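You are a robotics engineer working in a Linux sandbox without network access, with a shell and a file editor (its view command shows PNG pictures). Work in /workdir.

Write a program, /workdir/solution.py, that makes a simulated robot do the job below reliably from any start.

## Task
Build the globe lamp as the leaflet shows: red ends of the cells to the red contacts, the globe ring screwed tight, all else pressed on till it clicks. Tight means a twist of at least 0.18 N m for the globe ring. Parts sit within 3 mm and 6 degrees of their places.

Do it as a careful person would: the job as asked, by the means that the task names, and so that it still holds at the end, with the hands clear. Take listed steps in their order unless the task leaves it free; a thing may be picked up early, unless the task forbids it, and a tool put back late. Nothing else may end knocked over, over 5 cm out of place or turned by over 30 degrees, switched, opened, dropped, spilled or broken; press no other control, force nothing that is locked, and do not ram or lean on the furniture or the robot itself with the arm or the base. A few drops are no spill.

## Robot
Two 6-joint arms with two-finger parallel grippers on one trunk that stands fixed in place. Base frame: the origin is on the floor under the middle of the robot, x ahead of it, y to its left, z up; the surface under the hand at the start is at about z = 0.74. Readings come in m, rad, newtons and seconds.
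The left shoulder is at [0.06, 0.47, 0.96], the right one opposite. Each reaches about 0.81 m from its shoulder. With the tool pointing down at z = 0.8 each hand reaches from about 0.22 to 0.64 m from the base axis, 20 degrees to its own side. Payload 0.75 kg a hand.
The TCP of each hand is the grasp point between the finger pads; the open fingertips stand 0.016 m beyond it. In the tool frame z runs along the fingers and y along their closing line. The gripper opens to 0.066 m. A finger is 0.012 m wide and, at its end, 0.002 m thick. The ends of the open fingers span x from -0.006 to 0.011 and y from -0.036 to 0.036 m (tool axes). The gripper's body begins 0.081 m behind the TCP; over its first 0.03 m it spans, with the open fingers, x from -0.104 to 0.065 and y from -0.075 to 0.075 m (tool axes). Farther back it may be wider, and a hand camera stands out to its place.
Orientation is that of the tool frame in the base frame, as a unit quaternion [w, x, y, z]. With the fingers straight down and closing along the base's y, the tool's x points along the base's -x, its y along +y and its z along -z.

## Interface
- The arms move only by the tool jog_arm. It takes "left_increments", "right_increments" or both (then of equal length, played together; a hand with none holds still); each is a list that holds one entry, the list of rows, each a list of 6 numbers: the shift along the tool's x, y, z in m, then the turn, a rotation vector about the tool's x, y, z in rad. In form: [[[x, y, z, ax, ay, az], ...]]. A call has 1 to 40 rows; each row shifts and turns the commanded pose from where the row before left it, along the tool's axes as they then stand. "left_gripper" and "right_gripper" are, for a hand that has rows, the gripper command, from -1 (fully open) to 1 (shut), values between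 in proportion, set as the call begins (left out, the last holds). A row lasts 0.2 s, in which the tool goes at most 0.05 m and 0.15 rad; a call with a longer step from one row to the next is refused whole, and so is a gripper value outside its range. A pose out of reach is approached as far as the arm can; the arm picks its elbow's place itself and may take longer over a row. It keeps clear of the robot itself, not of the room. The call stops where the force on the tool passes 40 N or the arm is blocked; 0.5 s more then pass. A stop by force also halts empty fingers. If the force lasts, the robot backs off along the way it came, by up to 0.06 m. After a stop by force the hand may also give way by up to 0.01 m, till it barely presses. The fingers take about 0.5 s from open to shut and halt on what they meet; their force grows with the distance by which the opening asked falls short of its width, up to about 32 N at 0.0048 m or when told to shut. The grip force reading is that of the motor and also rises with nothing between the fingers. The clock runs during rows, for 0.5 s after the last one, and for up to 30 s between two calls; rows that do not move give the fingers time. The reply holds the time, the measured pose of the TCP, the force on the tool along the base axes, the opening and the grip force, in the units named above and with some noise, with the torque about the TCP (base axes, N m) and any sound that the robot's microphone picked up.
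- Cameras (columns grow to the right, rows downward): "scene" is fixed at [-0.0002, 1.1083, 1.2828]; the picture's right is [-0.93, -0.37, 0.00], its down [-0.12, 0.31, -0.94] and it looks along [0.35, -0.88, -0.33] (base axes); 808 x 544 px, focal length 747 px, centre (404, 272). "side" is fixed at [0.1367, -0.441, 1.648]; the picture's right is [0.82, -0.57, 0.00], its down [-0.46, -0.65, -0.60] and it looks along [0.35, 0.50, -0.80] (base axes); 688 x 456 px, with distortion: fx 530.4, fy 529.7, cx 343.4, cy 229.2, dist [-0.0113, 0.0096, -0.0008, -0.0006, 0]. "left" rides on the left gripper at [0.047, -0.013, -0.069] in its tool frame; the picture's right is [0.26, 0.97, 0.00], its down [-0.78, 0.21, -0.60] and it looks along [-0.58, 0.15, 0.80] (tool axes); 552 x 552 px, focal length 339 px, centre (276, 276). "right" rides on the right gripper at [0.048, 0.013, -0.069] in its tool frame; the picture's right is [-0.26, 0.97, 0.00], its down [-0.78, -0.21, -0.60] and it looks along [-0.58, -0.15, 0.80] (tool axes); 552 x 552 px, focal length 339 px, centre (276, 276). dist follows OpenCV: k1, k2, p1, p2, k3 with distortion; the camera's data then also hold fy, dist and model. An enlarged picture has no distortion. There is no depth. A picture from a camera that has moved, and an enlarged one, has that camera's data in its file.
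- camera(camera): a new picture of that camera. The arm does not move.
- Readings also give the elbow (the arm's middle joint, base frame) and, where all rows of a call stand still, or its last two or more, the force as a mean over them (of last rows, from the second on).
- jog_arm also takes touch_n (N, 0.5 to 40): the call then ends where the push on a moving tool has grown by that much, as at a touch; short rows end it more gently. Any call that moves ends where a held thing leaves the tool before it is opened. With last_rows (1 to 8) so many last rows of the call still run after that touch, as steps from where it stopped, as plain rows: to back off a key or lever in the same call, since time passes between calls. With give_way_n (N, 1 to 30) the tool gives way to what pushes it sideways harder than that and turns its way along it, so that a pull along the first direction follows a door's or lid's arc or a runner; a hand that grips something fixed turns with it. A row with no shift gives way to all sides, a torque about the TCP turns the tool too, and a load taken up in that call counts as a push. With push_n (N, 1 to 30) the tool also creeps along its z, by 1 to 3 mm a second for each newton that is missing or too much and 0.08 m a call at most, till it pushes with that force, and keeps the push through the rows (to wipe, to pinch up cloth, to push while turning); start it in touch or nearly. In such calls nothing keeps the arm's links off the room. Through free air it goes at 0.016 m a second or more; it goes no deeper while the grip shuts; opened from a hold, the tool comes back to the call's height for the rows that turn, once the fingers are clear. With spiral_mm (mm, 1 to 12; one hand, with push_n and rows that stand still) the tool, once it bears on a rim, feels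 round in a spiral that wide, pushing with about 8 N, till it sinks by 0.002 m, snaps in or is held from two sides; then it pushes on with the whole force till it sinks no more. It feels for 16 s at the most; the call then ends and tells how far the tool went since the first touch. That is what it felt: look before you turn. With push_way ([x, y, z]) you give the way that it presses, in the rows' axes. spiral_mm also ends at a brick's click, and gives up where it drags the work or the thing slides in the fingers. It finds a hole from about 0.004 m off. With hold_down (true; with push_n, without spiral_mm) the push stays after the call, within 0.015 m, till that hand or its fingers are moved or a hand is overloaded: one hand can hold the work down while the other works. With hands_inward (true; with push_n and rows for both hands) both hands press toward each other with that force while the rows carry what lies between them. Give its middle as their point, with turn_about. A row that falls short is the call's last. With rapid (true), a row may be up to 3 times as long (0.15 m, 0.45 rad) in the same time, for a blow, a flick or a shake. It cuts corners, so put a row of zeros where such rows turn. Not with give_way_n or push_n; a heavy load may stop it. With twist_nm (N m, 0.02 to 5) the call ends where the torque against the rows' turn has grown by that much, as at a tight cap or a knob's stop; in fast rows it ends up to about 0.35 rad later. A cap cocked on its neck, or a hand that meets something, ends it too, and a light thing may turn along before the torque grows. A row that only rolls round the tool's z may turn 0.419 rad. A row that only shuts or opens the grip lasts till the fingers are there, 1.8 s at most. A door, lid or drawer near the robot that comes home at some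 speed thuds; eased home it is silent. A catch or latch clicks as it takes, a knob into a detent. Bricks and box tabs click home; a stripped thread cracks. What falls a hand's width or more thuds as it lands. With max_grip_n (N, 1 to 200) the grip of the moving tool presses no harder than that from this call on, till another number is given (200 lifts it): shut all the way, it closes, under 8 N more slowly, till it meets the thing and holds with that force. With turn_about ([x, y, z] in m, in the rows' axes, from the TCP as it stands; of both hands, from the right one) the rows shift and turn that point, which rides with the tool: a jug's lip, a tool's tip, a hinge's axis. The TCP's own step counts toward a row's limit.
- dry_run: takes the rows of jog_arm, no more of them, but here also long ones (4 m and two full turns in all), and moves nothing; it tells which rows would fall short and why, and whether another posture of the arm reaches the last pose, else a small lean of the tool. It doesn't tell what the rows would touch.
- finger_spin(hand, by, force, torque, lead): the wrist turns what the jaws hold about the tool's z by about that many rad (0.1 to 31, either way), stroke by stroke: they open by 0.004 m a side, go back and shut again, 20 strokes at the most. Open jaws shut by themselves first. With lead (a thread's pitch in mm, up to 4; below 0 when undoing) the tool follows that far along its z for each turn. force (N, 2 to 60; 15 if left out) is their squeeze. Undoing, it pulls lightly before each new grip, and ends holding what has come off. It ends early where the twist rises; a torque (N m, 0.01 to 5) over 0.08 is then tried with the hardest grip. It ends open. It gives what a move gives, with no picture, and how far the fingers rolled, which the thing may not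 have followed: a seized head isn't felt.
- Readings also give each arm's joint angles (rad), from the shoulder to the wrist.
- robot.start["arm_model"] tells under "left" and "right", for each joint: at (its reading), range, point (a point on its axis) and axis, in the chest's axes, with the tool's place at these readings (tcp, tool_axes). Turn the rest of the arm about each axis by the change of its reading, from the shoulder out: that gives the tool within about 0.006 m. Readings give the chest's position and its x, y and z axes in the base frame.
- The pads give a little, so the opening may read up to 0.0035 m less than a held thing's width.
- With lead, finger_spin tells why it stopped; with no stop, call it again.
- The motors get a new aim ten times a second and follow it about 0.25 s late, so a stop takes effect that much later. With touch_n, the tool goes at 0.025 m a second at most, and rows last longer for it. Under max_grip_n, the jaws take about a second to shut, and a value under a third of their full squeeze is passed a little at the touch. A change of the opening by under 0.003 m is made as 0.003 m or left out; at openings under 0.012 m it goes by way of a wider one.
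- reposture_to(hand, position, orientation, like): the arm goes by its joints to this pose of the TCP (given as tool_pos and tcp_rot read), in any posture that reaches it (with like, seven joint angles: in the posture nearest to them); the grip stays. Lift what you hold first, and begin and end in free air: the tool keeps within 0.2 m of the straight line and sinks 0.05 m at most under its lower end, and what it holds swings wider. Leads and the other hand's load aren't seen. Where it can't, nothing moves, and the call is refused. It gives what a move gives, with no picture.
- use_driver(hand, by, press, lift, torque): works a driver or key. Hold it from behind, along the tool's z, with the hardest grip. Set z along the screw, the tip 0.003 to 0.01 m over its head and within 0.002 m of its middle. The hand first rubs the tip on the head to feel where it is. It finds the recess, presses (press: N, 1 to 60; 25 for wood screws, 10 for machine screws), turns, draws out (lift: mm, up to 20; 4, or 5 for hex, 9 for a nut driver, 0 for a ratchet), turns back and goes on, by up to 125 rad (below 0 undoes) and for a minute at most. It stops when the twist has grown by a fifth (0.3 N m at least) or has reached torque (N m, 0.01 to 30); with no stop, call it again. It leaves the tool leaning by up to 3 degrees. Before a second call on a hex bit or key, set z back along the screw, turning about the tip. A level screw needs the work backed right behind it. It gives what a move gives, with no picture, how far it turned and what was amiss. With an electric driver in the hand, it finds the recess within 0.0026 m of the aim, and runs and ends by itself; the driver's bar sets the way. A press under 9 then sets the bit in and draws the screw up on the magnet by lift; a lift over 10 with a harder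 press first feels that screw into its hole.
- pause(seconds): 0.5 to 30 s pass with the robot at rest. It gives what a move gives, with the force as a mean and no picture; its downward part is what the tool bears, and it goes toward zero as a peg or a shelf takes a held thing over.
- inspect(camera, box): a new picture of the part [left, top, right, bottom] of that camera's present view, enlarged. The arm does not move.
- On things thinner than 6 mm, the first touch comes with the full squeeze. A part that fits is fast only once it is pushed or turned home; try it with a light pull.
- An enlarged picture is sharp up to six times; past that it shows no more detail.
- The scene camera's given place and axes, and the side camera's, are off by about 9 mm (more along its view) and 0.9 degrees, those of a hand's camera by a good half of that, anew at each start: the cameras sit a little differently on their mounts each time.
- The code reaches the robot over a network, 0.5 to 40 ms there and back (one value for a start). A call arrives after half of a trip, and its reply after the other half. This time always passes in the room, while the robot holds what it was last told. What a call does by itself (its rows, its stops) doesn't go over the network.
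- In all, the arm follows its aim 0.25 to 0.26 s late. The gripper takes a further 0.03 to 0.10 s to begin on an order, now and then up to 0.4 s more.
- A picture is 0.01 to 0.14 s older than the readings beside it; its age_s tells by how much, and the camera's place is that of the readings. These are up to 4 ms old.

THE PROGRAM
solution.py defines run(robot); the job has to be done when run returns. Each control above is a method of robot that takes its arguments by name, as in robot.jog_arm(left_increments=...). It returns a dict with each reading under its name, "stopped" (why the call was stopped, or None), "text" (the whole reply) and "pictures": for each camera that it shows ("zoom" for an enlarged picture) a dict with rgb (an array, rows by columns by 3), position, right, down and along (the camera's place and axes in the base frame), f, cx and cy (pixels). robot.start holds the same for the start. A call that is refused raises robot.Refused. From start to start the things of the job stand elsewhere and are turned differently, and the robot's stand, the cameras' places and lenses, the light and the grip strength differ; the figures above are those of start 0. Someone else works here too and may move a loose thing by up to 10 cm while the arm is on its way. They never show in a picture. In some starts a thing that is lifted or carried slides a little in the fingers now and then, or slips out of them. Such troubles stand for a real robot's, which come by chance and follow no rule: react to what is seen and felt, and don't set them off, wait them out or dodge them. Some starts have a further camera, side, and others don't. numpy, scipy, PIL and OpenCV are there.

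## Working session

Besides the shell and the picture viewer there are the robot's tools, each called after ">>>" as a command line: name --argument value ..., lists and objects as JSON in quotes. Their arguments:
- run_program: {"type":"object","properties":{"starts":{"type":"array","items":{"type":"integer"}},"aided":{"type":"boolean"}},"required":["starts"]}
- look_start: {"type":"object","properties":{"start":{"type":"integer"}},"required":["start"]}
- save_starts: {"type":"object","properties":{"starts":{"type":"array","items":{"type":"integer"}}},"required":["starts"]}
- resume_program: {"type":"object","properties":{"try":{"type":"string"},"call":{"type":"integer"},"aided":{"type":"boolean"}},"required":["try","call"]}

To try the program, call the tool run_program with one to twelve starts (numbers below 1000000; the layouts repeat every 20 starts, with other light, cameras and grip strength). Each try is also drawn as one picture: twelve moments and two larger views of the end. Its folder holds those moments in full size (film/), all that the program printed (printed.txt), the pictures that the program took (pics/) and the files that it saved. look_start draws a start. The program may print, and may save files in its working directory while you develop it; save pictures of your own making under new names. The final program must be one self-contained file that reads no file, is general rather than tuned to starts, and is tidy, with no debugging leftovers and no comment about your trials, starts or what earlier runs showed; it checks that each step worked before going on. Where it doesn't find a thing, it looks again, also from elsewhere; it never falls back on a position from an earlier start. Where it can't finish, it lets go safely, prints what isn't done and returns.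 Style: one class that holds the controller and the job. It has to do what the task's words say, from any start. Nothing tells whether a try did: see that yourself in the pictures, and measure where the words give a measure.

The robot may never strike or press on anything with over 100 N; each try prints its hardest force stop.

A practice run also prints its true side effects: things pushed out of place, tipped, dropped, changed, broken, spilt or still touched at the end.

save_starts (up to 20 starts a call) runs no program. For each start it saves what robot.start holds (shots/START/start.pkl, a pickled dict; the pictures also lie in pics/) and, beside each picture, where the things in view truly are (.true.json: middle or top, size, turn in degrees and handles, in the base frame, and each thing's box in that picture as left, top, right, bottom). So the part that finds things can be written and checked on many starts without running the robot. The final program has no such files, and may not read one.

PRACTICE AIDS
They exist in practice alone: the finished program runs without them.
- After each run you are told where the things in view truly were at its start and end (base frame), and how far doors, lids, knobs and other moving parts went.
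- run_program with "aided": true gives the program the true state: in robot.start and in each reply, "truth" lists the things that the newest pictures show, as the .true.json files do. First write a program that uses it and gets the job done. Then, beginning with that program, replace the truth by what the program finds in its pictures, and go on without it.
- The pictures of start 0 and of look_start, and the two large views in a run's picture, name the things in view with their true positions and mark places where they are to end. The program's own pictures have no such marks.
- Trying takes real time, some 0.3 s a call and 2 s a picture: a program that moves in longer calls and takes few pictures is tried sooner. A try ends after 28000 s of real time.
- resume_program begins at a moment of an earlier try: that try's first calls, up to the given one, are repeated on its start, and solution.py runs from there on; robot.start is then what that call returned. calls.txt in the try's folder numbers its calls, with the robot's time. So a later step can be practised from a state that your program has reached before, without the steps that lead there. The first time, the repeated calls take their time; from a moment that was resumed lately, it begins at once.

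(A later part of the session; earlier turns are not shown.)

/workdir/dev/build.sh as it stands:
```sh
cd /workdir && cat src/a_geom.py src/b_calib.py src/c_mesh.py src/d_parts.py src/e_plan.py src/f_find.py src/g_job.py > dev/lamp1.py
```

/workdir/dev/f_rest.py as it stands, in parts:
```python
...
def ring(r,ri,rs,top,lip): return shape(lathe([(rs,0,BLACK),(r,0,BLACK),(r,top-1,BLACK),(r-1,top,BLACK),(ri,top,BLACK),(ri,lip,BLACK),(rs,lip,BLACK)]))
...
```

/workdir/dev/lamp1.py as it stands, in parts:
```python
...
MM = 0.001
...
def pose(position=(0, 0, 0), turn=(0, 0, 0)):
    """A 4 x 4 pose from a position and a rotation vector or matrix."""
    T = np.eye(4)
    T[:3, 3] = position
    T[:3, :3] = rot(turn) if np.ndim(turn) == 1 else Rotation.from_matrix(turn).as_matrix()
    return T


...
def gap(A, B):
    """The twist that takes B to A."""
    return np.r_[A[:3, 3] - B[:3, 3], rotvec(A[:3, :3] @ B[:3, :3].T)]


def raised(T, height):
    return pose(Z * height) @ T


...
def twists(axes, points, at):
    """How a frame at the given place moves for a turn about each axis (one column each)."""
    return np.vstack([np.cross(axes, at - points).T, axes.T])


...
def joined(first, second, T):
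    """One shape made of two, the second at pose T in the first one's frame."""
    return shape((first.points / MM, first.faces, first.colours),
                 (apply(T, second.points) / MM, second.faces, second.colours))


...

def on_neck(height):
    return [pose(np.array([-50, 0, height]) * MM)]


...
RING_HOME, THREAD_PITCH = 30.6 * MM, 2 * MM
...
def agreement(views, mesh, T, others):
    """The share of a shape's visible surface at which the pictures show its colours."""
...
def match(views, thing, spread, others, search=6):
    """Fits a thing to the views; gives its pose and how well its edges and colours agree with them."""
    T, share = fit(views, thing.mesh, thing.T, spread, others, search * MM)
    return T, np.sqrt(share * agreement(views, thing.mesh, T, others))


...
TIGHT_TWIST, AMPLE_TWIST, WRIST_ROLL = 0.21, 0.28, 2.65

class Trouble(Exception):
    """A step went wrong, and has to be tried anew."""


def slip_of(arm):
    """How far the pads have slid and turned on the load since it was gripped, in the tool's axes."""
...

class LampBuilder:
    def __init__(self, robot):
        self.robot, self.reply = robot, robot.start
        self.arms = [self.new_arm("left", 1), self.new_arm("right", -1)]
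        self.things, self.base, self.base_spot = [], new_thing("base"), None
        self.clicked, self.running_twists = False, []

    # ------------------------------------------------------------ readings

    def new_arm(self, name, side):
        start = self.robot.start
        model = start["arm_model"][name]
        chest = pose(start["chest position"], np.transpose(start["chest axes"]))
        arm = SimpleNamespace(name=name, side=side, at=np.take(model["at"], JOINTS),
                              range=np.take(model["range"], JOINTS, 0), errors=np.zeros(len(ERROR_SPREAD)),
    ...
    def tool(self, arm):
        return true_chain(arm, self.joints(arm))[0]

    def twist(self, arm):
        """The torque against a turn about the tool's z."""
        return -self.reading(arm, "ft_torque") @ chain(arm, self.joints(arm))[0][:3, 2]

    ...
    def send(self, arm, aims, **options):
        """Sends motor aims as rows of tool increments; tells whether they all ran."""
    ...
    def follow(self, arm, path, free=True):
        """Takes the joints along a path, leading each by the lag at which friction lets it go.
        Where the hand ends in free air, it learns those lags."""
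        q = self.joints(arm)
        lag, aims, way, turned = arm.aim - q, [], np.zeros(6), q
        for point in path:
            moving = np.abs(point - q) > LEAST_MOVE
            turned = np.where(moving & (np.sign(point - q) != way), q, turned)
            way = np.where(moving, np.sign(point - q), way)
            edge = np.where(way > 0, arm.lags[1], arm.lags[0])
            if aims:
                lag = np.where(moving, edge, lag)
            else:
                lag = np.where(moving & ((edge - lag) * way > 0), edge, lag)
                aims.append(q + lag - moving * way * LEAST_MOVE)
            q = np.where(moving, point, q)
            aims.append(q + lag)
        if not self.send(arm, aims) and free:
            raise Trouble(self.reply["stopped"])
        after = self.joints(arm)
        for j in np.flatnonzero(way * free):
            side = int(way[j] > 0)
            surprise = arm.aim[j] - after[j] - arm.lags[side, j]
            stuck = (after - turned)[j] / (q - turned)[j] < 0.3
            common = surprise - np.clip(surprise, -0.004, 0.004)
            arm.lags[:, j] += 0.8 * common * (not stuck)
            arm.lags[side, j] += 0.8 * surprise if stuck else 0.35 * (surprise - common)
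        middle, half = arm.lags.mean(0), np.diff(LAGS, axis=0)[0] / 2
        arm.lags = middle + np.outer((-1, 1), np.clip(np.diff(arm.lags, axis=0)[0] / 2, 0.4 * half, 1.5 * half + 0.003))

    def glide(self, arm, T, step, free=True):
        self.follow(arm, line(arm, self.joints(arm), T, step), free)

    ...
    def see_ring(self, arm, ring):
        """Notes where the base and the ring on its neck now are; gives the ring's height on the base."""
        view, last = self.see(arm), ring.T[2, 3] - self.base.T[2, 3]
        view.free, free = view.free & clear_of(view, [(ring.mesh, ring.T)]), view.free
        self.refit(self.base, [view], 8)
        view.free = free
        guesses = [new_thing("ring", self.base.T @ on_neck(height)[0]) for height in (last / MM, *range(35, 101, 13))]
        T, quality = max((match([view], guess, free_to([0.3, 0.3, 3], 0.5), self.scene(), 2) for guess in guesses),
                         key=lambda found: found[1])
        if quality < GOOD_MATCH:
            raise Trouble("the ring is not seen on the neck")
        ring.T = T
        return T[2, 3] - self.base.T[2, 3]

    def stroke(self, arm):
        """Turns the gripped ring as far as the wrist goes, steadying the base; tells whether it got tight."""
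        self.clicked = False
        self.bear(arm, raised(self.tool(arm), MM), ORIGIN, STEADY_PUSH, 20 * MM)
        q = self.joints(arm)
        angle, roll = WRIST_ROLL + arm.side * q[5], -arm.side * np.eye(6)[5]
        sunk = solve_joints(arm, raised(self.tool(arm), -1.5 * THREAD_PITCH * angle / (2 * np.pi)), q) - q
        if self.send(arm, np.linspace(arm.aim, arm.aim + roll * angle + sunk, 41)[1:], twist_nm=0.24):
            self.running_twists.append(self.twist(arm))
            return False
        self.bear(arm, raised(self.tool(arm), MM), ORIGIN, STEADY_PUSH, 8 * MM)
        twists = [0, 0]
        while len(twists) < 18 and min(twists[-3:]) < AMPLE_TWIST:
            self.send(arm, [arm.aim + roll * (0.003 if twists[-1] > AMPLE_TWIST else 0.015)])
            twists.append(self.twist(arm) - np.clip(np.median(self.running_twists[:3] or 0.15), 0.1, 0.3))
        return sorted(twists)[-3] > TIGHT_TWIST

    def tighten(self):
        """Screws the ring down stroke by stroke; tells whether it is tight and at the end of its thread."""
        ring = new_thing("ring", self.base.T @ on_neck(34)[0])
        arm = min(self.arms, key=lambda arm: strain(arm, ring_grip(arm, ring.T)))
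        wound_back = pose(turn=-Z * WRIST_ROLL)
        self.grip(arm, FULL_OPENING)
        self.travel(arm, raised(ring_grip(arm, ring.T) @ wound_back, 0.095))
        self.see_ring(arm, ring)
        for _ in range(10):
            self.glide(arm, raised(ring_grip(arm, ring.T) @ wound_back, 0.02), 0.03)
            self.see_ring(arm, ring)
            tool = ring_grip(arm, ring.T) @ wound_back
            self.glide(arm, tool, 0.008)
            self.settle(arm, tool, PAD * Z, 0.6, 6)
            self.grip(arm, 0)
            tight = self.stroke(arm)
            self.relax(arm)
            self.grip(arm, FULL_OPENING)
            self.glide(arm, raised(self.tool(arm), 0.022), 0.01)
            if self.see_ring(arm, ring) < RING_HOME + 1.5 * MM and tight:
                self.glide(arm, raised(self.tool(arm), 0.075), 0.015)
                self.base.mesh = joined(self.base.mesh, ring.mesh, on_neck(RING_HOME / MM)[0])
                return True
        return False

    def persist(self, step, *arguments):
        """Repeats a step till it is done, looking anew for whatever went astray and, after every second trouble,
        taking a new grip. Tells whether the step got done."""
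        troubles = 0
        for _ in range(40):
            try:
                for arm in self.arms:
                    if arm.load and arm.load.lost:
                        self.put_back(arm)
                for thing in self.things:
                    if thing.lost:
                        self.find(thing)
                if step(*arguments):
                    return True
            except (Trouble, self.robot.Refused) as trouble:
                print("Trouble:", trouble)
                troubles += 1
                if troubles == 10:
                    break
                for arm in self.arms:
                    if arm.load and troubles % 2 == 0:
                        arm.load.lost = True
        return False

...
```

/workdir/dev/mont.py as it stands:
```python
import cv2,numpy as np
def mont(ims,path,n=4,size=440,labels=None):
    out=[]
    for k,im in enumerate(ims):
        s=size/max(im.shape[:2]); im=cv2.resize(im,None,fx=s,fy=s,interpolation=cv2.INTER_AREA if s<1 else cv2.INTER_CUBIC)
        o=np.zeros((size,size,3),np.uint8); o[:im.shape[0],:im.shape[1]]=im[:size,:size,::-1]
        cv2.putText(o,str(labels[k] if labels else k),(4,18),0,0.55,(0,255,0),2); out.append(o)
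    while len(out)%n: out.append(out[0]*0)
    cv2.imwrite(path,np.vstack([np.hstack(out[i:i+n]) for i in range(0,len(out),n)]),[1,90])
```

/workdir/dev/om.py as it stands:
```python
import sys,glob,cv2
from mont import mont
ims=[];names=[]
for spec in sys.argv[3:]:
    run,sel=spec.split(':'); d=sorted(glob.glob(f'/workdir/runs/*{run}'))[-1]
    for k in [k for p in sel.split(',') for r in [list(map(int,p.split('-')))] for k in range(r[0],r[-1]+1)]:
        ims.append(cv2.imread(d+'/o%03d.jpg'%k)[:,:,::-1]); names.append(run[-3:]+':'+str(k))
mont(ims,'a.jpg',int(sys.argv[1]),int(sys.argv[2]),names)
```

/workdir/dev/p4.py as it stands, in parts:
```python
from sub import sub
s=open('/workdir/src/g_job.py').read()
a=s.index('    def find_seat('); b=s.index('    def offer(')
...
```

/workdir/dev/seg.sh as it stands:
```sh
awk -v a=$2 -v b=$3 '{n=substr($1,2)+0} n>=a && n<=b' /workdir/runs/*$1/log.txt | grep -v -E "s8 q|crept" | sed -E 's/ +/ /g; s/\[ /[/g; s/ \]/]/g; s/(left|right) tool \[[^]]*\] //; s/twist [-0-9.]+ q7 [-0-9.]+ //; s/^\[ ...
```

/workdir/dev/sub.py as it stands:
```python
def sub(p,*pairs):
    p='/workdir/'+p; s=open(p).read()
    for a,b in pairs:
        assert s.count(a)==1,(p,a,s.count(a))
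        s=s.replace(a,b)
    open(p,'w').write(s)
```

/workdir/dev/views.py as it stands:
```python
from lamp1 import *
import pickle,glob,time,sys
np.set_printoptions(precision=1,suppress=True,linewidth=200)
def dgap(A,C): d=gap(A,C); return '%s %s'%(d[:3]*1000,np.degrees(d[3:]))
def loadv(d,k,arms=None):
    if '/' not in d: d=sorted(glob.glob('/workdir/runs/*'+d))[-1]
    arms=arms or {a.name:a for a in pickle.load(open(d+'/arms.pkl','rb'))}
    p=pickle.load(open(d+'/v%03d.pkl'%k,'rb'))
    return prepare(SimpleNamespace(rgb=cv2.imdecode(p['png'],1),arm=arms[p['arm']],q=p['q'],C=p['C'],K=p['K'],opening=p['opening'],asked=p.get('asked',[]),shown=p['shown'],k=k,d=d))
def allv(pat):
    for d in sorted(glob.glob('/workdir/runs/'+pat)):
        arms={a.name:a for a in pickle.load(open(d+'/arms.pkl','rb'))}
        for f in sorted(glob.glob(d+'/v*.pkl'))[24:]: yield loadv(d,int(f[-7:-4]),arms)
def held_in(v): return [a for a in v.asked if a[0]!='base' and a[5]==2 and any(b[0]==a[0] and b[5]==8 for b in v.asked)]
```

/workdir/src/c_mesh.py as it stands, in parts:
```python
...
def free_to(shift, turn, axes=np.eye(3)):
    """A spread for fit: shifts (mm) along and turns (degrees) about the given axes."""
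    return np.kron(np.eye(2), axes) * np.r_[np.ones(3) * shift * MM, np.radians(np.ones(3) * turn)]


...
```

```bash
cd /workdir/dev; python3 - <<'E'
from sub import sub
import re
sub('src/g_job.py',('''class Trouble(Exception):
    """A step went wrong, and has to be tried anew."""


''',''),('''class LampBuilder:
    def __init__(self, robot):
        self.robot, self.reply = robot, robot.start
''','''class LampBuilder:
    """Drives the arms and builds the lamp. A step that goes wrong raises RuntimeError, and is then tried anew."""

    def __init__(self, robot):
        self.robot, self.reply = robot, robot.start
        self.mishaps = (RuntimeError, ValueError, cv2.error, robot.Refused)
'''),('''        twists = [0, 0]
        while len(twists) < 18 and min(twists[-3:]) < AMPLE_TWIST:
            self.send(arm, [arm.aim + roll * (0.003 if twists[-1] > AMPLE_TWIST else 0.015)])
            twists.append(self.twist(arm) - np.clip(np.median(self.running_twists[:3] or 0.15), 0.1, 0.3))
        return sorted(twists)[-3] > TIGHT_TWIST
''','''        friction, felt = np.clip(np.median(self.running_twists[:3] or 0.15), 0.1, 0.3), [0, 0]
        while len(felt) < 18 and min(felt[-3:]) < AMPLE_TWIST:
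            self.send(arm, [arm.aim + roll * (0.003 if felt[-1] > AMPLE_TWIST else 0.015)])
            felt.append(self.twist(arm) - friction)
        return sorted(felt)[-3] > TIGHT_TWIST
'''),('''        """Screws the ring down stroke by stroke; tells whether it is tight and at the end of its thread."""
''','''        """Screws the ring down stroke by stroke, and checks that it is tight at the end of its thread."""
'''),('''            if self.see_ring(arm, ring) < RING_HOME + 1.5 * MM and tight:
                self.glide(arm, raised(self.tool(arm), 0.075), 0.015)
                self.base.mesh = joined(self.base.mesh, ring.mesh, on_neck(RING_HOME / MM)[0])
                return True
        return False
''','''            home = self.see_ring(arm, ring) < RING_HOME + 1.5 * MM
            if tight:
                break
        self.glide(arm, raised(self.tool(arm), 0.075), 0.015)
        if not (tight and home):
            raise Trouble("the ring is not tight at the end of its thread")
        self.base.mesh = joined(self.base.mesh, ring.mesh, on_neck(RING_HOME / MM))
        return True
'''),('on_neck(height)[0]','on_neck(height)'),('on_neck(34)[0]','on_neck(34)'))
p='/workdir/src/g_job.py'; s=open(p).read()
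s=s.replace('except (Trouble, self.robot.Refused) as','except self.mishaps as').replace('raise Trouble(','raise RuntimeError(')
open(p,'w').write(s)
p='/workdir/src/d_parts.py'; s=open(p).read()
s=s.replace('return [pose(np.array([-50, 0, height]) * MM)]','return pose(np.array([-50, 0, height]) * MM)')
s=re.sub(r'on_neck\(([0-9.]+)\)',r'[on_neck(\1)]',s)
open(p,'w').write(s)
E
sh build.sh; python3 unused.py; awk 'length>120' lamp1.py; grep -n "Trouble\|on_neck" lamp1.py | cut -c1-140; python3 -c "import harness"; grep -n "twist" ../runs/040_start9[25]/log.txt | awk '{print $1,$(NF-2),$NF}' | tail -40 | tr '\n' ';' | sed 's#../runs/040_start##g'
```

```text
unused def run
unused def __init__
673:def on_neck(height):
707:                  [lies(16.2, 100.6)], [on_neck(30)], 24,
709:    "globe": part([hold((0, 0, 17), ROUND, 42, 8.3)], [lies(), lies(24.7, 92.8)], [on_neck(37.1)], 24,
711:    "ring": part([hold((0, 0, 8), ROUND, 58)], [lies()], [on_neck(36.2)], 24, gate=69, proud=60, lean=12),
712:    "hat": part([hold((0, 0, 7), ROUND, 54)], [lies()], [on_neck(108.7)], 2,
1817:        guesses = [new_thing("ring", self.base.T @ on_neck(height)) for height in (last / MM, *range(35, 101, 13))]
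1844:        ring = new_thing("ring", self.base.T @ on_neck(34))
1867:        self.base.mesh = joined(self.base.mesh, ring.mesh, on_neck(RING_HOME / MM))
1885:                print("Trouble:", trouble)
1903:                print("Trouble:", trouble)
95/log.txt:300:[386 -0.02 -2.65;95/log.txt:301:[387 0.03 2.64;95/log.txt:324:[398 -0.01 -2.66;95/log.txt:325:[399 -0.03 -2.66;95/log.txt:326:[400 -0.04 -2.66;95/log.txt:327:[401 0.13 2.65;95/log.txt:349:[413 -0.00 -2.65;95/log.txt:350:[414 -0.01 -2.65;95/log.txt:351:[415 -0.02 -2.65;95/log.txt:352:[416 0.00 -2.65;95/log.txt:353:[417 -0.01 -2.65;95/log.txt:354:[418 -0.04 -2.65;95/log.txt:355:[419 0.00 -2.65;95/log.txt:356:[420 -0.01 -2.65;95/log.txt:357:[421 0.07 2.64;95/log.txt:379:[432 -0.06 -2.66;95/log.txt:380:[433 0.01 -2.66;95/log.txt:381:[434 -0.04 -2.66;95/log.txt:382:[435 0.04 -2.66;95/log.txt:383:[436 -0.05 -2.66;95/log.txt:384:[437 0.01 -2.66;95/log.txt:385:[438 0.04 -2.66;95/log.txt:387:[439 -0.49 0.66;95/log.txt:389:[440 -0.30 0.65;95/log.txt:390:[441 -0.35 0.65;95/log.txt:391:[442 -0.23 0.65;95/log.txt:392:[443 -0.15 0.64;95/log.txt:393:[444 -0.24 0.64;95/log.txt:394:[445 0.02 0.64;95/log.txt:395:[446 0.14 0.64;95/log.txt:396:[447 0.33 0.65;95/log.txt:397:[448 0.47 0.65;95/log.txt:398:[449 0.53 0.66;95/log.txt:399:[450 0.40 0.66;95/log.txt:439:[503 0.5 -0.3];95/log.txt:440:[504 0.4 -0.5];95/log.txt:441:[505 0.5 -0.2];95/log.txt:442:[506 [0.3 0.2];95/log.txt:443:[507 [0.3 0.2];95/log.txt:445:[508 [0.3 0.3];
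```

>>> run_program --starts '[98,99,100,101,102,103]'

```text
start 98: the program ran to its end; ended at 960 s after 521 calls; force stops 0; side effects: none; picture: runs/041_start98/film.png
truly, at the start (base frame, m): lamp base middle [0.584, 0.097, 0.761], turned -64.0 degrees; lamp globe middle [0.652, 0.323, 0.78], turned -44.0 degrees; lamp cell middle [0.389, -0.103, 0.757], turned -90.0 degrees; lamp cell middle [0.433, -0.104, 0.757], turned -90.0 degrees; cell cover middle [0.598, -0.218, 0.759], turned -94.0 degrees; light stick middle [0.456, 0.063, 0.753], turned -38.0 degrees; globe ring middle [0.547, 0.315, 0.749], turned 179.0 degrees; lamp hat middle [0.291, 0.038, 0.756], turned -100.0 degrees; cell rest middle [0.409, -0.103, 0.746], turned -90.0 degrees; wooden ring middle [0.463, 0.182, 0.745], turned -88.0 degrees
truly, at the end (base frame, m): lamp base middle [0.285, -0.126, 0.761], turned -90.0 degrees; lamp globe middle [0.285, -0.075, 0.817], turned -102.0 degrees; lamp cell middle [0.302, -0.164, 0.776], turned -91.0 degrees; lamp cell middle [0.268, -0.163, 0.776], turned -91.0 degrees; cell cover middle [0.285, -0.164, 0.784], turned 90.0 degrees; light stick middle [0.286, -0.076, 0.79], turned 85.0 degrees; globe ring middle [0.286, -0.076, 0.779], turned 134.0 degrees; lamp hat middle [0.285, -0.075, 0.865], turned -91.0 degrees
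Trouble: the hat is not where it was
The lamp is built.
calls 521 pics 94 real 1415 cpu 208 rss 462

start 99: the program ran to its end; ended at 908 s after 512 calls; force stops 0; side effects: none; picture: runs/041_start99/film.png
truly, at the start (base frame, m): lamp base middle [0.491, 0.085, 0.761], turned 108.0 degrees; lamp globe middle [0.598, 0.301, 0.78], turned -103.0 degrees; lamp cell middle [0.41, -0.136, 0.757], turned -69.0 degrees; lamp cell middle [0.451, -0.12, 0.757], turned -69.0 degrees; cell cover middle [0.606, -0.155, 0.759], turned -43.0 degrees; light stick middle [0.49, 0.282, 0.753], turned 13.0 degrees; globe ring middle [0.601, 0.149, 0.749], turned -158.0 degrees; lamp hat middle [0.503, 0.353, 0.756], turned -104.0 degrees; wooden ring middle [0.409, 0.246, 0.745], turned -84.0 degrees; cell rest middle [0.429, -0.129, 0.746], turned -69.0 degrees; lamp leaflet middle [0.794, 0.108, 0.873], turned -82.0 degrees
truly, at the end (base frame, m): lamp base middle [0.312, 0.033, 0.761], turned -89.0 degrees; lamp globe middle [0.311, 0.083, 0.817], turned -145.0 degrees; lamp cell middle [0.33, -0.004, 0.776], turned -90.0 degrees; lamp cell middle [0.296, -0.005, 0.776], turned -89.0 degrees; cell cover middle [0.313, -0.005, 0.784], turned -89.0 degrees; light stick middle [0.312, 0.084, 0.791], turned 19.0 degrees; globe ring middle [0.312, 0.083, 0.779], turned 172.0 degrees; lamp hat middle [0.311, 0.083, 0.865], turned -91.0 degrees; wooden ring middle [0.409, 0.246, 0.745], turned -84.0 degrees
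The lamp is built.
calls 512 pics 93 real 1320 cpu 192 rss 461

start 100: the program ran to its end; ended at 1002 s after 547 calls; force stops 0; side effects: none; picture: runs/041_start100/film.png
truly, at the start (base frame, m): lamp base middle [0.522, 0.026, 0.761], turned 120.0 degrees; lamp globe middle [0.333, 0.102, 0.78], turned 28.0 degrees; lamp cell middle [0.356, -0.094, 0.757], turned -74.0 degrees; lamp cell middle [0.398, -0.082, 0.757], turned -74.0 degrees; cell cover middle [0.541, -0.275, 0.759], turned -54.0 degrees; light stick middle [0.528, 0.172, 0.757], turned -134.0 degrees; globe ring middle [0.623, 0.279, 0.749], turned 17.0 degrees; lamp hat middle [0.369, 0.275, 0.756], turned -161.0 degrees; cell rest middle [0.375, -0.089, 0.746], turned -74.0 degrees; wooden ring middle [0.524, 0.207, 0.745], turned -80.0 degrees
truly, at the end (base frame, m): lamp base middle [0.357, -0.279, 0.761], turned -120.0 degrees; lamp globe middle [0.383, -0.236, 0.817], turned -28.0 degrees; lamp cell middle [0.353, -0.321, 0.776], turned -120.0 degrees; lamp cell middle [0.324, -0.304, 0.777], turned -120.0 degrees; cell cover middle [0.338, -0.312, 0.784], turned 60.0 degrees; light stick middle [0.382, -0.236, 0.791], turned 126.0 degrees; globe ring middle [0.382, -0.236, 0.779], turned -122.0 degrees; lamp hat middle [0.383, -0.236, 0.865], turned -119.0 degrees
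Trouble: the base slipped out of the fingers
The lamp is built.
calls 547 pics 105 real 1414 cpu 216 rss 461

start 101: the program ran to its end; ended at 880 s after 476 calls; force stops 0; side effects: none; picture: runs/041_start101/film.png
truly, at the start (base frame, m): lamp base middle [0.626, 0.116, 0.761], turned -89.0 degrees; lamp globe middle [0.503, -0.109, 0.78], turned 82.0 degrees; lamp cell middle [0.362, -0.021, 0.757], turned -139.0 degrees; lamp cell middle [0.391, -0.054, 0.757], turned -139.0 degrees; cell cover middle [0.481, -0.234, 0.759], turned 122.0 degrees; light stick middle [0.434, 0.313, 0.753], turned 106.0 degrees; globe ring middle [0.697, 0.267, 0.749], turned 168.0 degrees; lamp hat middle [0.437, 0.184, 0.756], turned 6.0 degrees; cell rest middle [0.375, -0.036, 0.746], turned -139.0 degrees; wooden ring middle [0.544, 0.245, 0.745], turned -103.0 degrees
truly, at the end (base frame, m): lamp base middle [0.305, 0.08, 0.761], turned -114.0 degrees; lamp globe middle [0.327, 0.126, 0.817], turned 129.0 degrees; lamp cell middle [0.275, 0.052, 0.776], turned -114.0 degrees; lamp cell middle [0.306, 0.038, 0.776], turned -115.0 degrees; cell cover middle [0.29, 0.045, 0.784], turned -114.0 degrees; light stick middle [0.326, 0.126, 0.791], turned 55.0 degrees; globe ring middle [0.327, 0.126, 0.779], turned 167.0 degrees; lamp hat middle [0.327, 0.126, 0.865], turned 66.0 degrees
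The lamp is built.
calls 476 pics 89 real 1299 cpu 216 rss 461

start 102: the program ran to its end; ended at 918 s after 511 calls; force stops 0; side effects: none; picture: runs/041_start102/film.png
truly, at the start (base frame, m): lamp base middle [0.487, -0.21, 0.761], turned 5.0 degrees; lamp globe middle [0.344, -0.127, 0.78], turned 131.0 degrees; lamp cell middle [0.547, -0.368, 0.757], turned -67.0 degrees; lamp cell middle [0.587, -0.351, 0.757], turned -67.0 degrees; cell cover middle [0.536, -0.519, 0.759], turned -101.0 degrees; light stick middle [0.521, -0.101, 0.753], turned 103.0 degrees; globe ring middle [0.326, 0.163, 0.749], turned -108.0 degrees; lamp hat middle [0.551, 0.077, 0.756], turned 122.0 degrees; wooden ring middle [0.465, 0.005, 0.745], turned -96.0 degrees; cell rest middle [0.566, -0.36, 0.746], turned -67.0 degrees
truly, at the end (base frame, m): lamp base middle [0.373, -0.251, 0.761], turned 33.0 degrees; lamp globe middle [0.332, -0.278, 0.817], turned 130.0 degrees; lamp cell middle [0.395, -0.215, 0.777], turned 33.0 degrees; lamp cell middle [0.414, -0.244, 0.777], turned 34.0 degrees; cell cover middle [0.404, -0.229, 0.784], turned -146.0 degrees; light stick middle [0.331, -0.278, 0.79], turned -66.0 degrees; globe ring middle [0.331, -0.278, 0.779], turned -160.0 degrees; lamp hat middle [0.332, -0.278, 0.865], turned 34.0 degrees; cell rest middle [0.566, -0.36, 0.746], turned -67.0 degrees
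The lamp is built.
calls 511 pics 101 real 1295 cpu 191 rss 462

start 103: the program ran to its end; ended at 1118 s after 549 calls; force stops 0; side effects: none; picture: runs/041_start103/film.png
truly, at the start (base frame, m): lamp base middle [0.36, 0.245, 0.761], turned 22.0 degrees; lamp globe middle [0.579, 0.102, 0.78], turned -63.0 degrees; lamp cell middle [0.311, -0.158, 0.757], turned -55.0 degrees; lamp cell middle [0.347, -0.133, 0.757], turned -55.0 degrees; cell cover middle [0.596, -0.125, 0.759], turned 178.0 degrees; light stick middle [0.505, -0.153, 0.753], turned 3.0 degrees; globe ring middle [0.308, -0.015, 0.749], turned 69.0 degrees; lamp hat middle [0.482, -0.048, 0.756], turned -38.0 degrees; cell rest middle [0.328, -0.146, 0.746], turned -55.0 degrees; wooden ring middle [0.448, 0.099, 0.745], turned -93.0 degrees
truly, at the end (base frame, m): lamp base middle [0.284, 0.132, 0.761], turned -86.0 degrees; lamp globe middle [0.282, 0.181, 0.817], turned -103.0 degrees; lamp cell middle [0.271, 0.093, 0.776], turned -86.0 degrees; lamp cell middle [0.305, 0.095, 0.776], turned -86.0 degrees; cell cover middle [0.288, 0.094, 0.784], turned -86.0 degrees; light stick middle [0.282, 0.182, 0.79], turned 50.0 degrees; globe ring middle [0.282, 0.182, 0.779], turned 34.0 degrees; lamp hat middle [0.282, 0.181, 0.865], turned 93.0 degrees; cell rest middle [0.329, -0.145, 0.746], turned -55.0 degrees
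Trouble: the ring is not where it was
Trouble: the ring is not where it was
Trouble: the ring is not where it was
Trouble: the ring is not where it was
Trouble: the ring is not where it was
Trouble: the ring is not where it was
The lamp is built.
calls 549 pics 117 real 1486 cpu 234 rss 462
```

```bash
cd /workdir/dev; grep -E "ring" ../runs/041_start103/log.txt | grep -v -E "ring height|LOSE|SAY" | head -42 | cut -c1-150; sh seg.sh 041_start100 52 100 | cut -c1-200 | head -30
```

```text
[51 116]   spot ring 24 [307.8 -19.2   0.3] tilt 0.2 yaw -3.7
[51 116]   spot wooden ring 24 [449.4  93.7  -0.2] tilt 0.3 yaw -100.2
[288 511] ========== mount ('ring',) checkpoint 288
[288 511] PICK ring left cost 0.7 w 58 lean 8>8 [307.8 -19.2   0.3] tilt 0.2 yaw -3.7 -> [288.2 174.5  35.5] tilt 0.0 yaw 74.6
[291 517]      match ring pic [68] s6 q 0.25 col 0.52 [ 3.9  5.5 -0.1] [ 0.  -0.   3.6]
[299 545]   spot ring 3 [307.7 -19.2   0.6] tilt 0.6 yaw -12.0
[299 545] PICK ring left cost 0.7 w 58 lean 8>9 [307.7 -19.2   0.6] tilt 0.6 yaw -12.0 -> [287.5 175.5  35.7] tilt 0.0 yaw 44.4
[302 552]      match ring pic [72] s6 q 0.25 col 0.50 [ 3.   5.8 -0.1] [ 0.  -0.   1.4]
[310 580]   spot ring 3 [307.8 -19.2   0.5] tilt 0.5 yaw -148.2
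[310 580] PICK ring left cost 0.7 w 58 lean 8>8 [307.8 -19.2   0.5] tilt 0.5 yaw -148.2 -> [287.8 175.5  35.7] tilt 0.0 yaw -75.6
[313 587]      match ring pic [76] s6 q 0.24 col 0.49 [ 3.   5.8 -0.1] [ 0. -0. -3.]
[321 614]   spot ring 3 [307.8 -19.    0.8] tilt 0.8 yaw -152.2
[321 614] PICK ring left cost 0.7 w 58 lean 8>9 [307.8 -19.    0.8] tilt 0.8 yaw -152.2 -> [287.7 175.7  35.8] tilt 0.0 yaw -75.6
[324 621]      match ring pic [80] s6 q 0.23 col 0.49 [ 2.9  6.1 -0.1] [ 0.  -0.   1.9]
[332 649]   spot ring 3 [307.8 -19.2   0.6] tilt 0.6 yaw -148.5
[332 649] PICK ring left cost 0.7 w 58 lean 8>9 [307.8 -19.2   0.6] tilt 0.6 yaw -148.5 -> [287.7 175.3  35.9] tilt 0.0 yaw -75.6
[335 656]      match ring pic [84] s6 q 0.24 col 0.47 [2.4 6.4 0. ] [ 0.  -0.   2.1]
[343 684]   spot ring 3 [307.8 -19.2   1.1] tilt 0.7 yaw -148.4
[343 684] PICK ring left cost 0.7 w 58 lean 8>9 [307.8 -19.2   1.1] tilt 0.7 yaw -148.4 -> [287.8 175.6  35.6] tilt 0.0 yaw -75.6
[346 691]      match ring pic [88] s6 q 0.22 col 0.48 [ 2.5  6.6 -0.2] [ 0.  -0.   1.9]
[354 718]   spot ring 3 [307.8 -19.1   0.7] tilt 0.5 yaw -149.9
[354 718] PICK ring left cost 0.7 w 58 lean 8>8 [307.8 -19.1   0.7] tilt 0.5 yaw -149.9 -> [287.8 175.1  36.1] tilt 0.0 yaw 149.3
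[357 724]      match ring pic [92] s6 q 0.53 col 0.84 [ 0.1 -0.2  0.1] [ 0.  -0.  -0.8]
[359 726]      match ring pic [93] s2 q 0.52 col 0.82 [ 0.1 -0.   0. ] [ 0.  -0.  -0.5]
[365 733]      held ring pic [94] q 0.66 [ 0.5 -0.   0.1] [ 0.2 -0.5 -0.1] slid 0.4 swung 0
[365 733] INSERT ring left lean 7 [287.8 175.1  36.1] tilt 0.0 yaw 179.3
[367 739]      held ring pic [95] q 0.84 [ 0.  0. -0.] [-0.3  0.1  0.5] slid 0.4 swung 1
[370 746]      held ring pic [96] q 0.83 [ 0.   0.  -0.1] [-0.   0.1  0.3] slid 0.4 swung 1
[390 771]      held ring pic [97] q 0.77 [-0.3 -0.1  2. ] [-0.7 -1.7 -0.2] slid 2.1 swung 2
[397 784]      match ring pic [98] s2 q 0.85 col 0.80 [0.2 0.1 1.8] [0.5 0.4 0. ]
[397 784]      match ring pic [98] s2 q 0.85 col 0.80 [0.2 0.  1. ] [0.5 0.4 0. ]
[397 784]      match ring pic [98] s2 q 0.83 col 0.77 [  0.2   0.1 -11.4] [0.6 0.5 0. ]
[397 784]      match ring pic [98] s2 q 0.83 col 0.78 [  0.2   0.  -23.8] [0.6 0.4 0. ]
[397 784]      match ring pic [98] s2 q 0.47 col 0.58 [  0.4  -0.4 -10.9] [-0.2  0.1  0. ]
[397 784]      match ring pic [98] s2 q 0.27 col 0.43 [ 0.3 -0.2 -7.3] [-0.1  0.   0. ]
[397 784]      match ring pic [98] s2 q 0.13 col 0.22 [ 0.  -0.  -4.4] [0.1 0.1 0. ]
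[399 793]      match ring pic [99] s2 q 0.84 col 0.81 [0.2 0.1 0.1] [0.3 0.2 0. ]
[399 793]      match ring pic [99] s2 q 0.84 col 0.81 [0.2 0.1 1.1] [0.3 0.2 0. ]
[399 793]      match ring pic [99] s2 q 0.85 col 0.81 [  0.2   0.1 -11.8] [0.4 0.2 0. ]
[399 793]      match ring pic [99] s2 q 0.84 col 0.81 [  0.1   0.1 -24.7] [0.4 0.2 0. ]
[399 793]      match ring pic [99] s2 q 0.40 col 0.60 [  0.3  -0.1 -16.4] [-0.1 -0.   0. ]
[399 793]      match ring pic [99] s2 q 0.21 col 0.44 [  0.4  -0.5 -13.9] [0.2 0.1 0.1]
52 ========== mount ('cell', 0) checkpoint 52
52 PICK base right cost 10.2 w 48 lean 32>33 [519.8 30.9 0.1] tilt 0.7 yaw 120.1 -> [310. -275. 0.] tilt 0.0 yaw -90.0
55 match base pic [25] s6 q 0.94 col 0.92 [-0.1 0.1 -0.] [0. 0.1 -0.1]
57 match base pic [26] s2 q 0.94 col 0.93 [0.2 0.1 -0.1] [0. 0.1 0.]
60 settle 1 [0.9 -0.4 -0.8] [0.1 0.3 -0.2]
61 shut F [-1. -0.7 0.1] open 49.4
62 ** jog_arm {'stopped in row 6 (right hand)': 'the held thing left the tool; the commanded pose is now the measured one'}
62 LOSE base slipped out of the fingers
62 SAY Trouble: the base slipped out of the fingers
63 shut F [0.9 1.9 0.4] open 0.0
72 spot base 3 [516.8 26.5 0.6] tilt 0.8 yaw 120.8
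72 PICK base right cost 10.2 w 48 lean 32>33 [516.8 26.5 0.6] tilt 0.8 yaw 120.8 -> [360. -275. -0.] tilt 0.0 yaw -120.0
76 match base pic [30] s6 q 0.89 col 0.92 [0.7 0.4 -0.2] [0. 0. 0.5]
78 match base pic [31] s2 q 0.85 col 0.91 [0. -0.2 -0.2] [0. 0. -0.]
85 settle 5 [-0.5 0.2 -0.9] [0.2 0.2 0.1]
86 shut F [3.1 4.3 0.3] open 49.4
88 held base pic [32] q 0.76 [0.8 0.6 -0.1] [0.9 -1.7 0.1] slid 0.2 swung 2
88 SET_DOWN base right lean 31 [360. -275. -0.] tilt 0.0 yaw -120.0
91 held base pic [33] q 0.84 [0. -0. -3.4] [-1. -1.2 -1.5] slid 3.7 swung 0
97 match base pic [34] s6 q 0.86 col 0.90 [1.2 2.6 0.1] [-0. 0. -0.6]
97 PICK cell right cost 0.2 w 18 lean 0>0 [354.8 -90. 17.1] tilt 90.3 yaw -73.6 -> [356.5 -313.7 36.1] tilt 90.0 yaw -120.6
```

```bash
cd /workdir/dev; python3 om.py 3 520 041_start103:68-68 041_start103:92-93
```

```text
(no output)
```

View /workdir/dev/a.jpg

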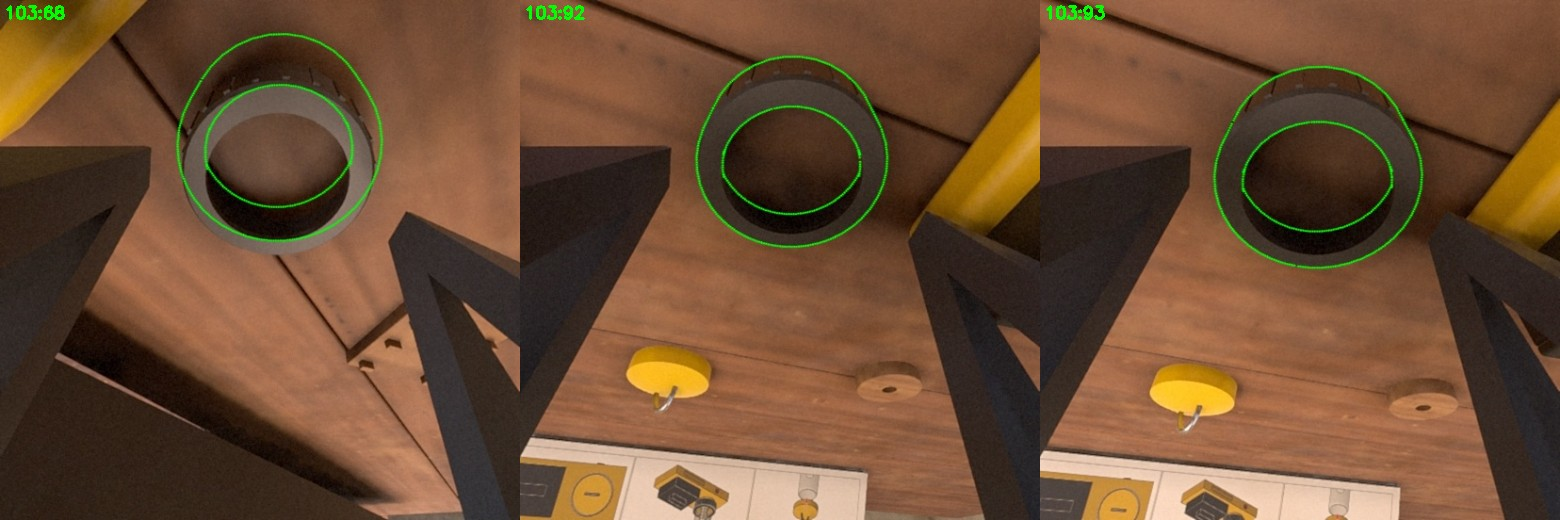

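```bash
cd /workdir/dev; cat > t33.py <<'E'
from views import *
for k in (68,72,88,92,93):
    v=loadv('041_start103',k); a=[a for a in v.asked if a[0]=='ring'][0]
    t=SimpleNamespace(mesh=a[1],T=a[2])
    for s in (0.7,1.5,2,3,6,15):
        T,q=match([v],t,free_to([s,s,0.4],[0.1,0.1,s]),a[4],s); print(k,s,'q %.2f col %.2f'%(q,agreement([v],t.mesh,T,a[4])),(gap(T,t.T)[:3]*1000).round(1),end=' | ')
    print()
E
python3 t33.py; cd ../runs; for k in ring cover cell stick globe hat; do echo -n "$k: "; cat 03[1-7]*/log.txt 04*/log.txt | grep -E "match $k pic \[[0-9]+\] s6" | awk '{print $9}' | sort -n | awk '{a[NR]=$1} END{printf "n=%d ", NR; for(i=1;i<=22;i++) printf "%s ", a[i]; print "med", a[int(NR/2)]}'; done
```

```text
68 0.7 q 0.55 col 0.86 [0.2 0.1 0.2] | 68 1.5 q 0.55 col 0.86 [0.2 0.1 0.2] | 68 2 q 0.55 col 0.86 [0.2 0.1 0.2] | 68 3 q 0.27 col 0.52 [ 4.5  4.8 -0.3] | 68 6 q 0.24 col 0.51 [ 4.   5.4 -0.1] | 68 15 q 0.25 col 0.49 [ 3.6  5.8 -0. ] | 
72 0.7 q 0.52 col 0.87 [-0.  -0.2  0.2] | 72 1.5 q 0.52 col 0.87 [-0.  -0.2  0.2] | 72 2 q 0.52 col 0.87 [-0.  -0.2  0.2] | 72 3 q 0.24 col 0.48 [ 3.2  5.7 -0.1] | 72 6 q 0.23 col 0.48 [ 3.1  5.8 -0. ] | 72 15 q 0.23 col 0.47 [ 2.8  6.  -0. ] | 
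88 0.7 q 0.52 col 0.86 [ 0.   0.  -0.1] | 88 1.5 q 0.51 col 0.86 [ 0.   0.  -0.1] | 88 2 q 0.52 col 0.86 [ 0.1  0.  -0.1] | 88 3 q 0.52 col 0.86 [ 0.1  0.  -0.1] | 88 6 q 0.22 col 0.46 [ 3.   6.5 -0.1] | 88 15 q 0.21 col 0.47 [ 2.9  6.5 -0.1] | 
92 0.7 q 0.49 col 0.83 [ 0.1 -0.1  0.1] | 92 1.5 q 0.50 col 0.83 [ 0.1 -0.1  0.1] | 92 2 q 0.51 col 0.83 [ 0.1 -0.1  0.1] | 92 3 q 0.51 col 0.83 [ 0.1 -0.1  0.1] | 92 6 q 0.51 col 0.84 [ 0.1 -0.1  0.1] | 92 15 q 0.51 col 0.83 [ 0.1 -0.1  0.1] | 
93 0.7 q 0.52 col 0.82 [ 0.1 -0.   0. ] | 93 1.5 q 0.52 col 0.82 [ 0.1 -0.   0. ] | 93 2 q 0.52 col 0.82 [ 0.1 -0.   0. ] | 93 3 q 0.53 col 0.82 [ 0.1 -0.   0. ] | 93 6 q 0.52 col 0.82 [ 0.1 -0.  -0. ] | 93 15 q 0.54 col 0.82 [ 0.1  0.  -0. ] | 
ring: n=91 0.00 0.00 0.22 0.23 0.24 0.24 0.25 0.25 0.31 0.53 0.56 0.57 0.57 0.58 0.58 0.58 0.59 0.59 0.59 0.59 0.60 0.61 med 0.66
cover: n=60 0.42 0.45 0.61 0.63 0.63 0.64 0.66 0.67 0.70 0.71 0.78 0.78 0.79 0.80 0.80 0.81 0.81 0.82 0.82 0.83 0.85 0.86 med 0.92
cell: n=100 0.00 0.00 0.53 0.68 0.74 0.74 0.74 0.74 0.75 0.75 0.76 0.76 0.77 0.77 0.77 0.77 0.77 0.77 0.78 0.78 0.78 0.78 med 0.88
stick: n=107 0.72 0.73 0.74 0.76 0.76 0.77 0.77 0.77 0.78 0.78 0.78 0.78 0.78 0.78 0.79 0.79 0.79 0.80 0.80 0.80 0.80 0.80 med 0.86
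globe: n=60 0.00 0.00 0.00 0.08 0.97 0.99 0.99 0.99 0.99 0.99 0.99 0.99 0.99 0.99 0.99 0.99 1.00 1.00 1.00 1.00 1.00 1.00 med 1.00
hat: n=74 0.03 0.04 0.07 0.85 0.88 0.89 0.89 0.89 0.89 0.90 0.90 0.91 0.91 0.91 0.91 0.91 0.91 0.91 0.91 0.91 0.92 0.92 med 0.93
```

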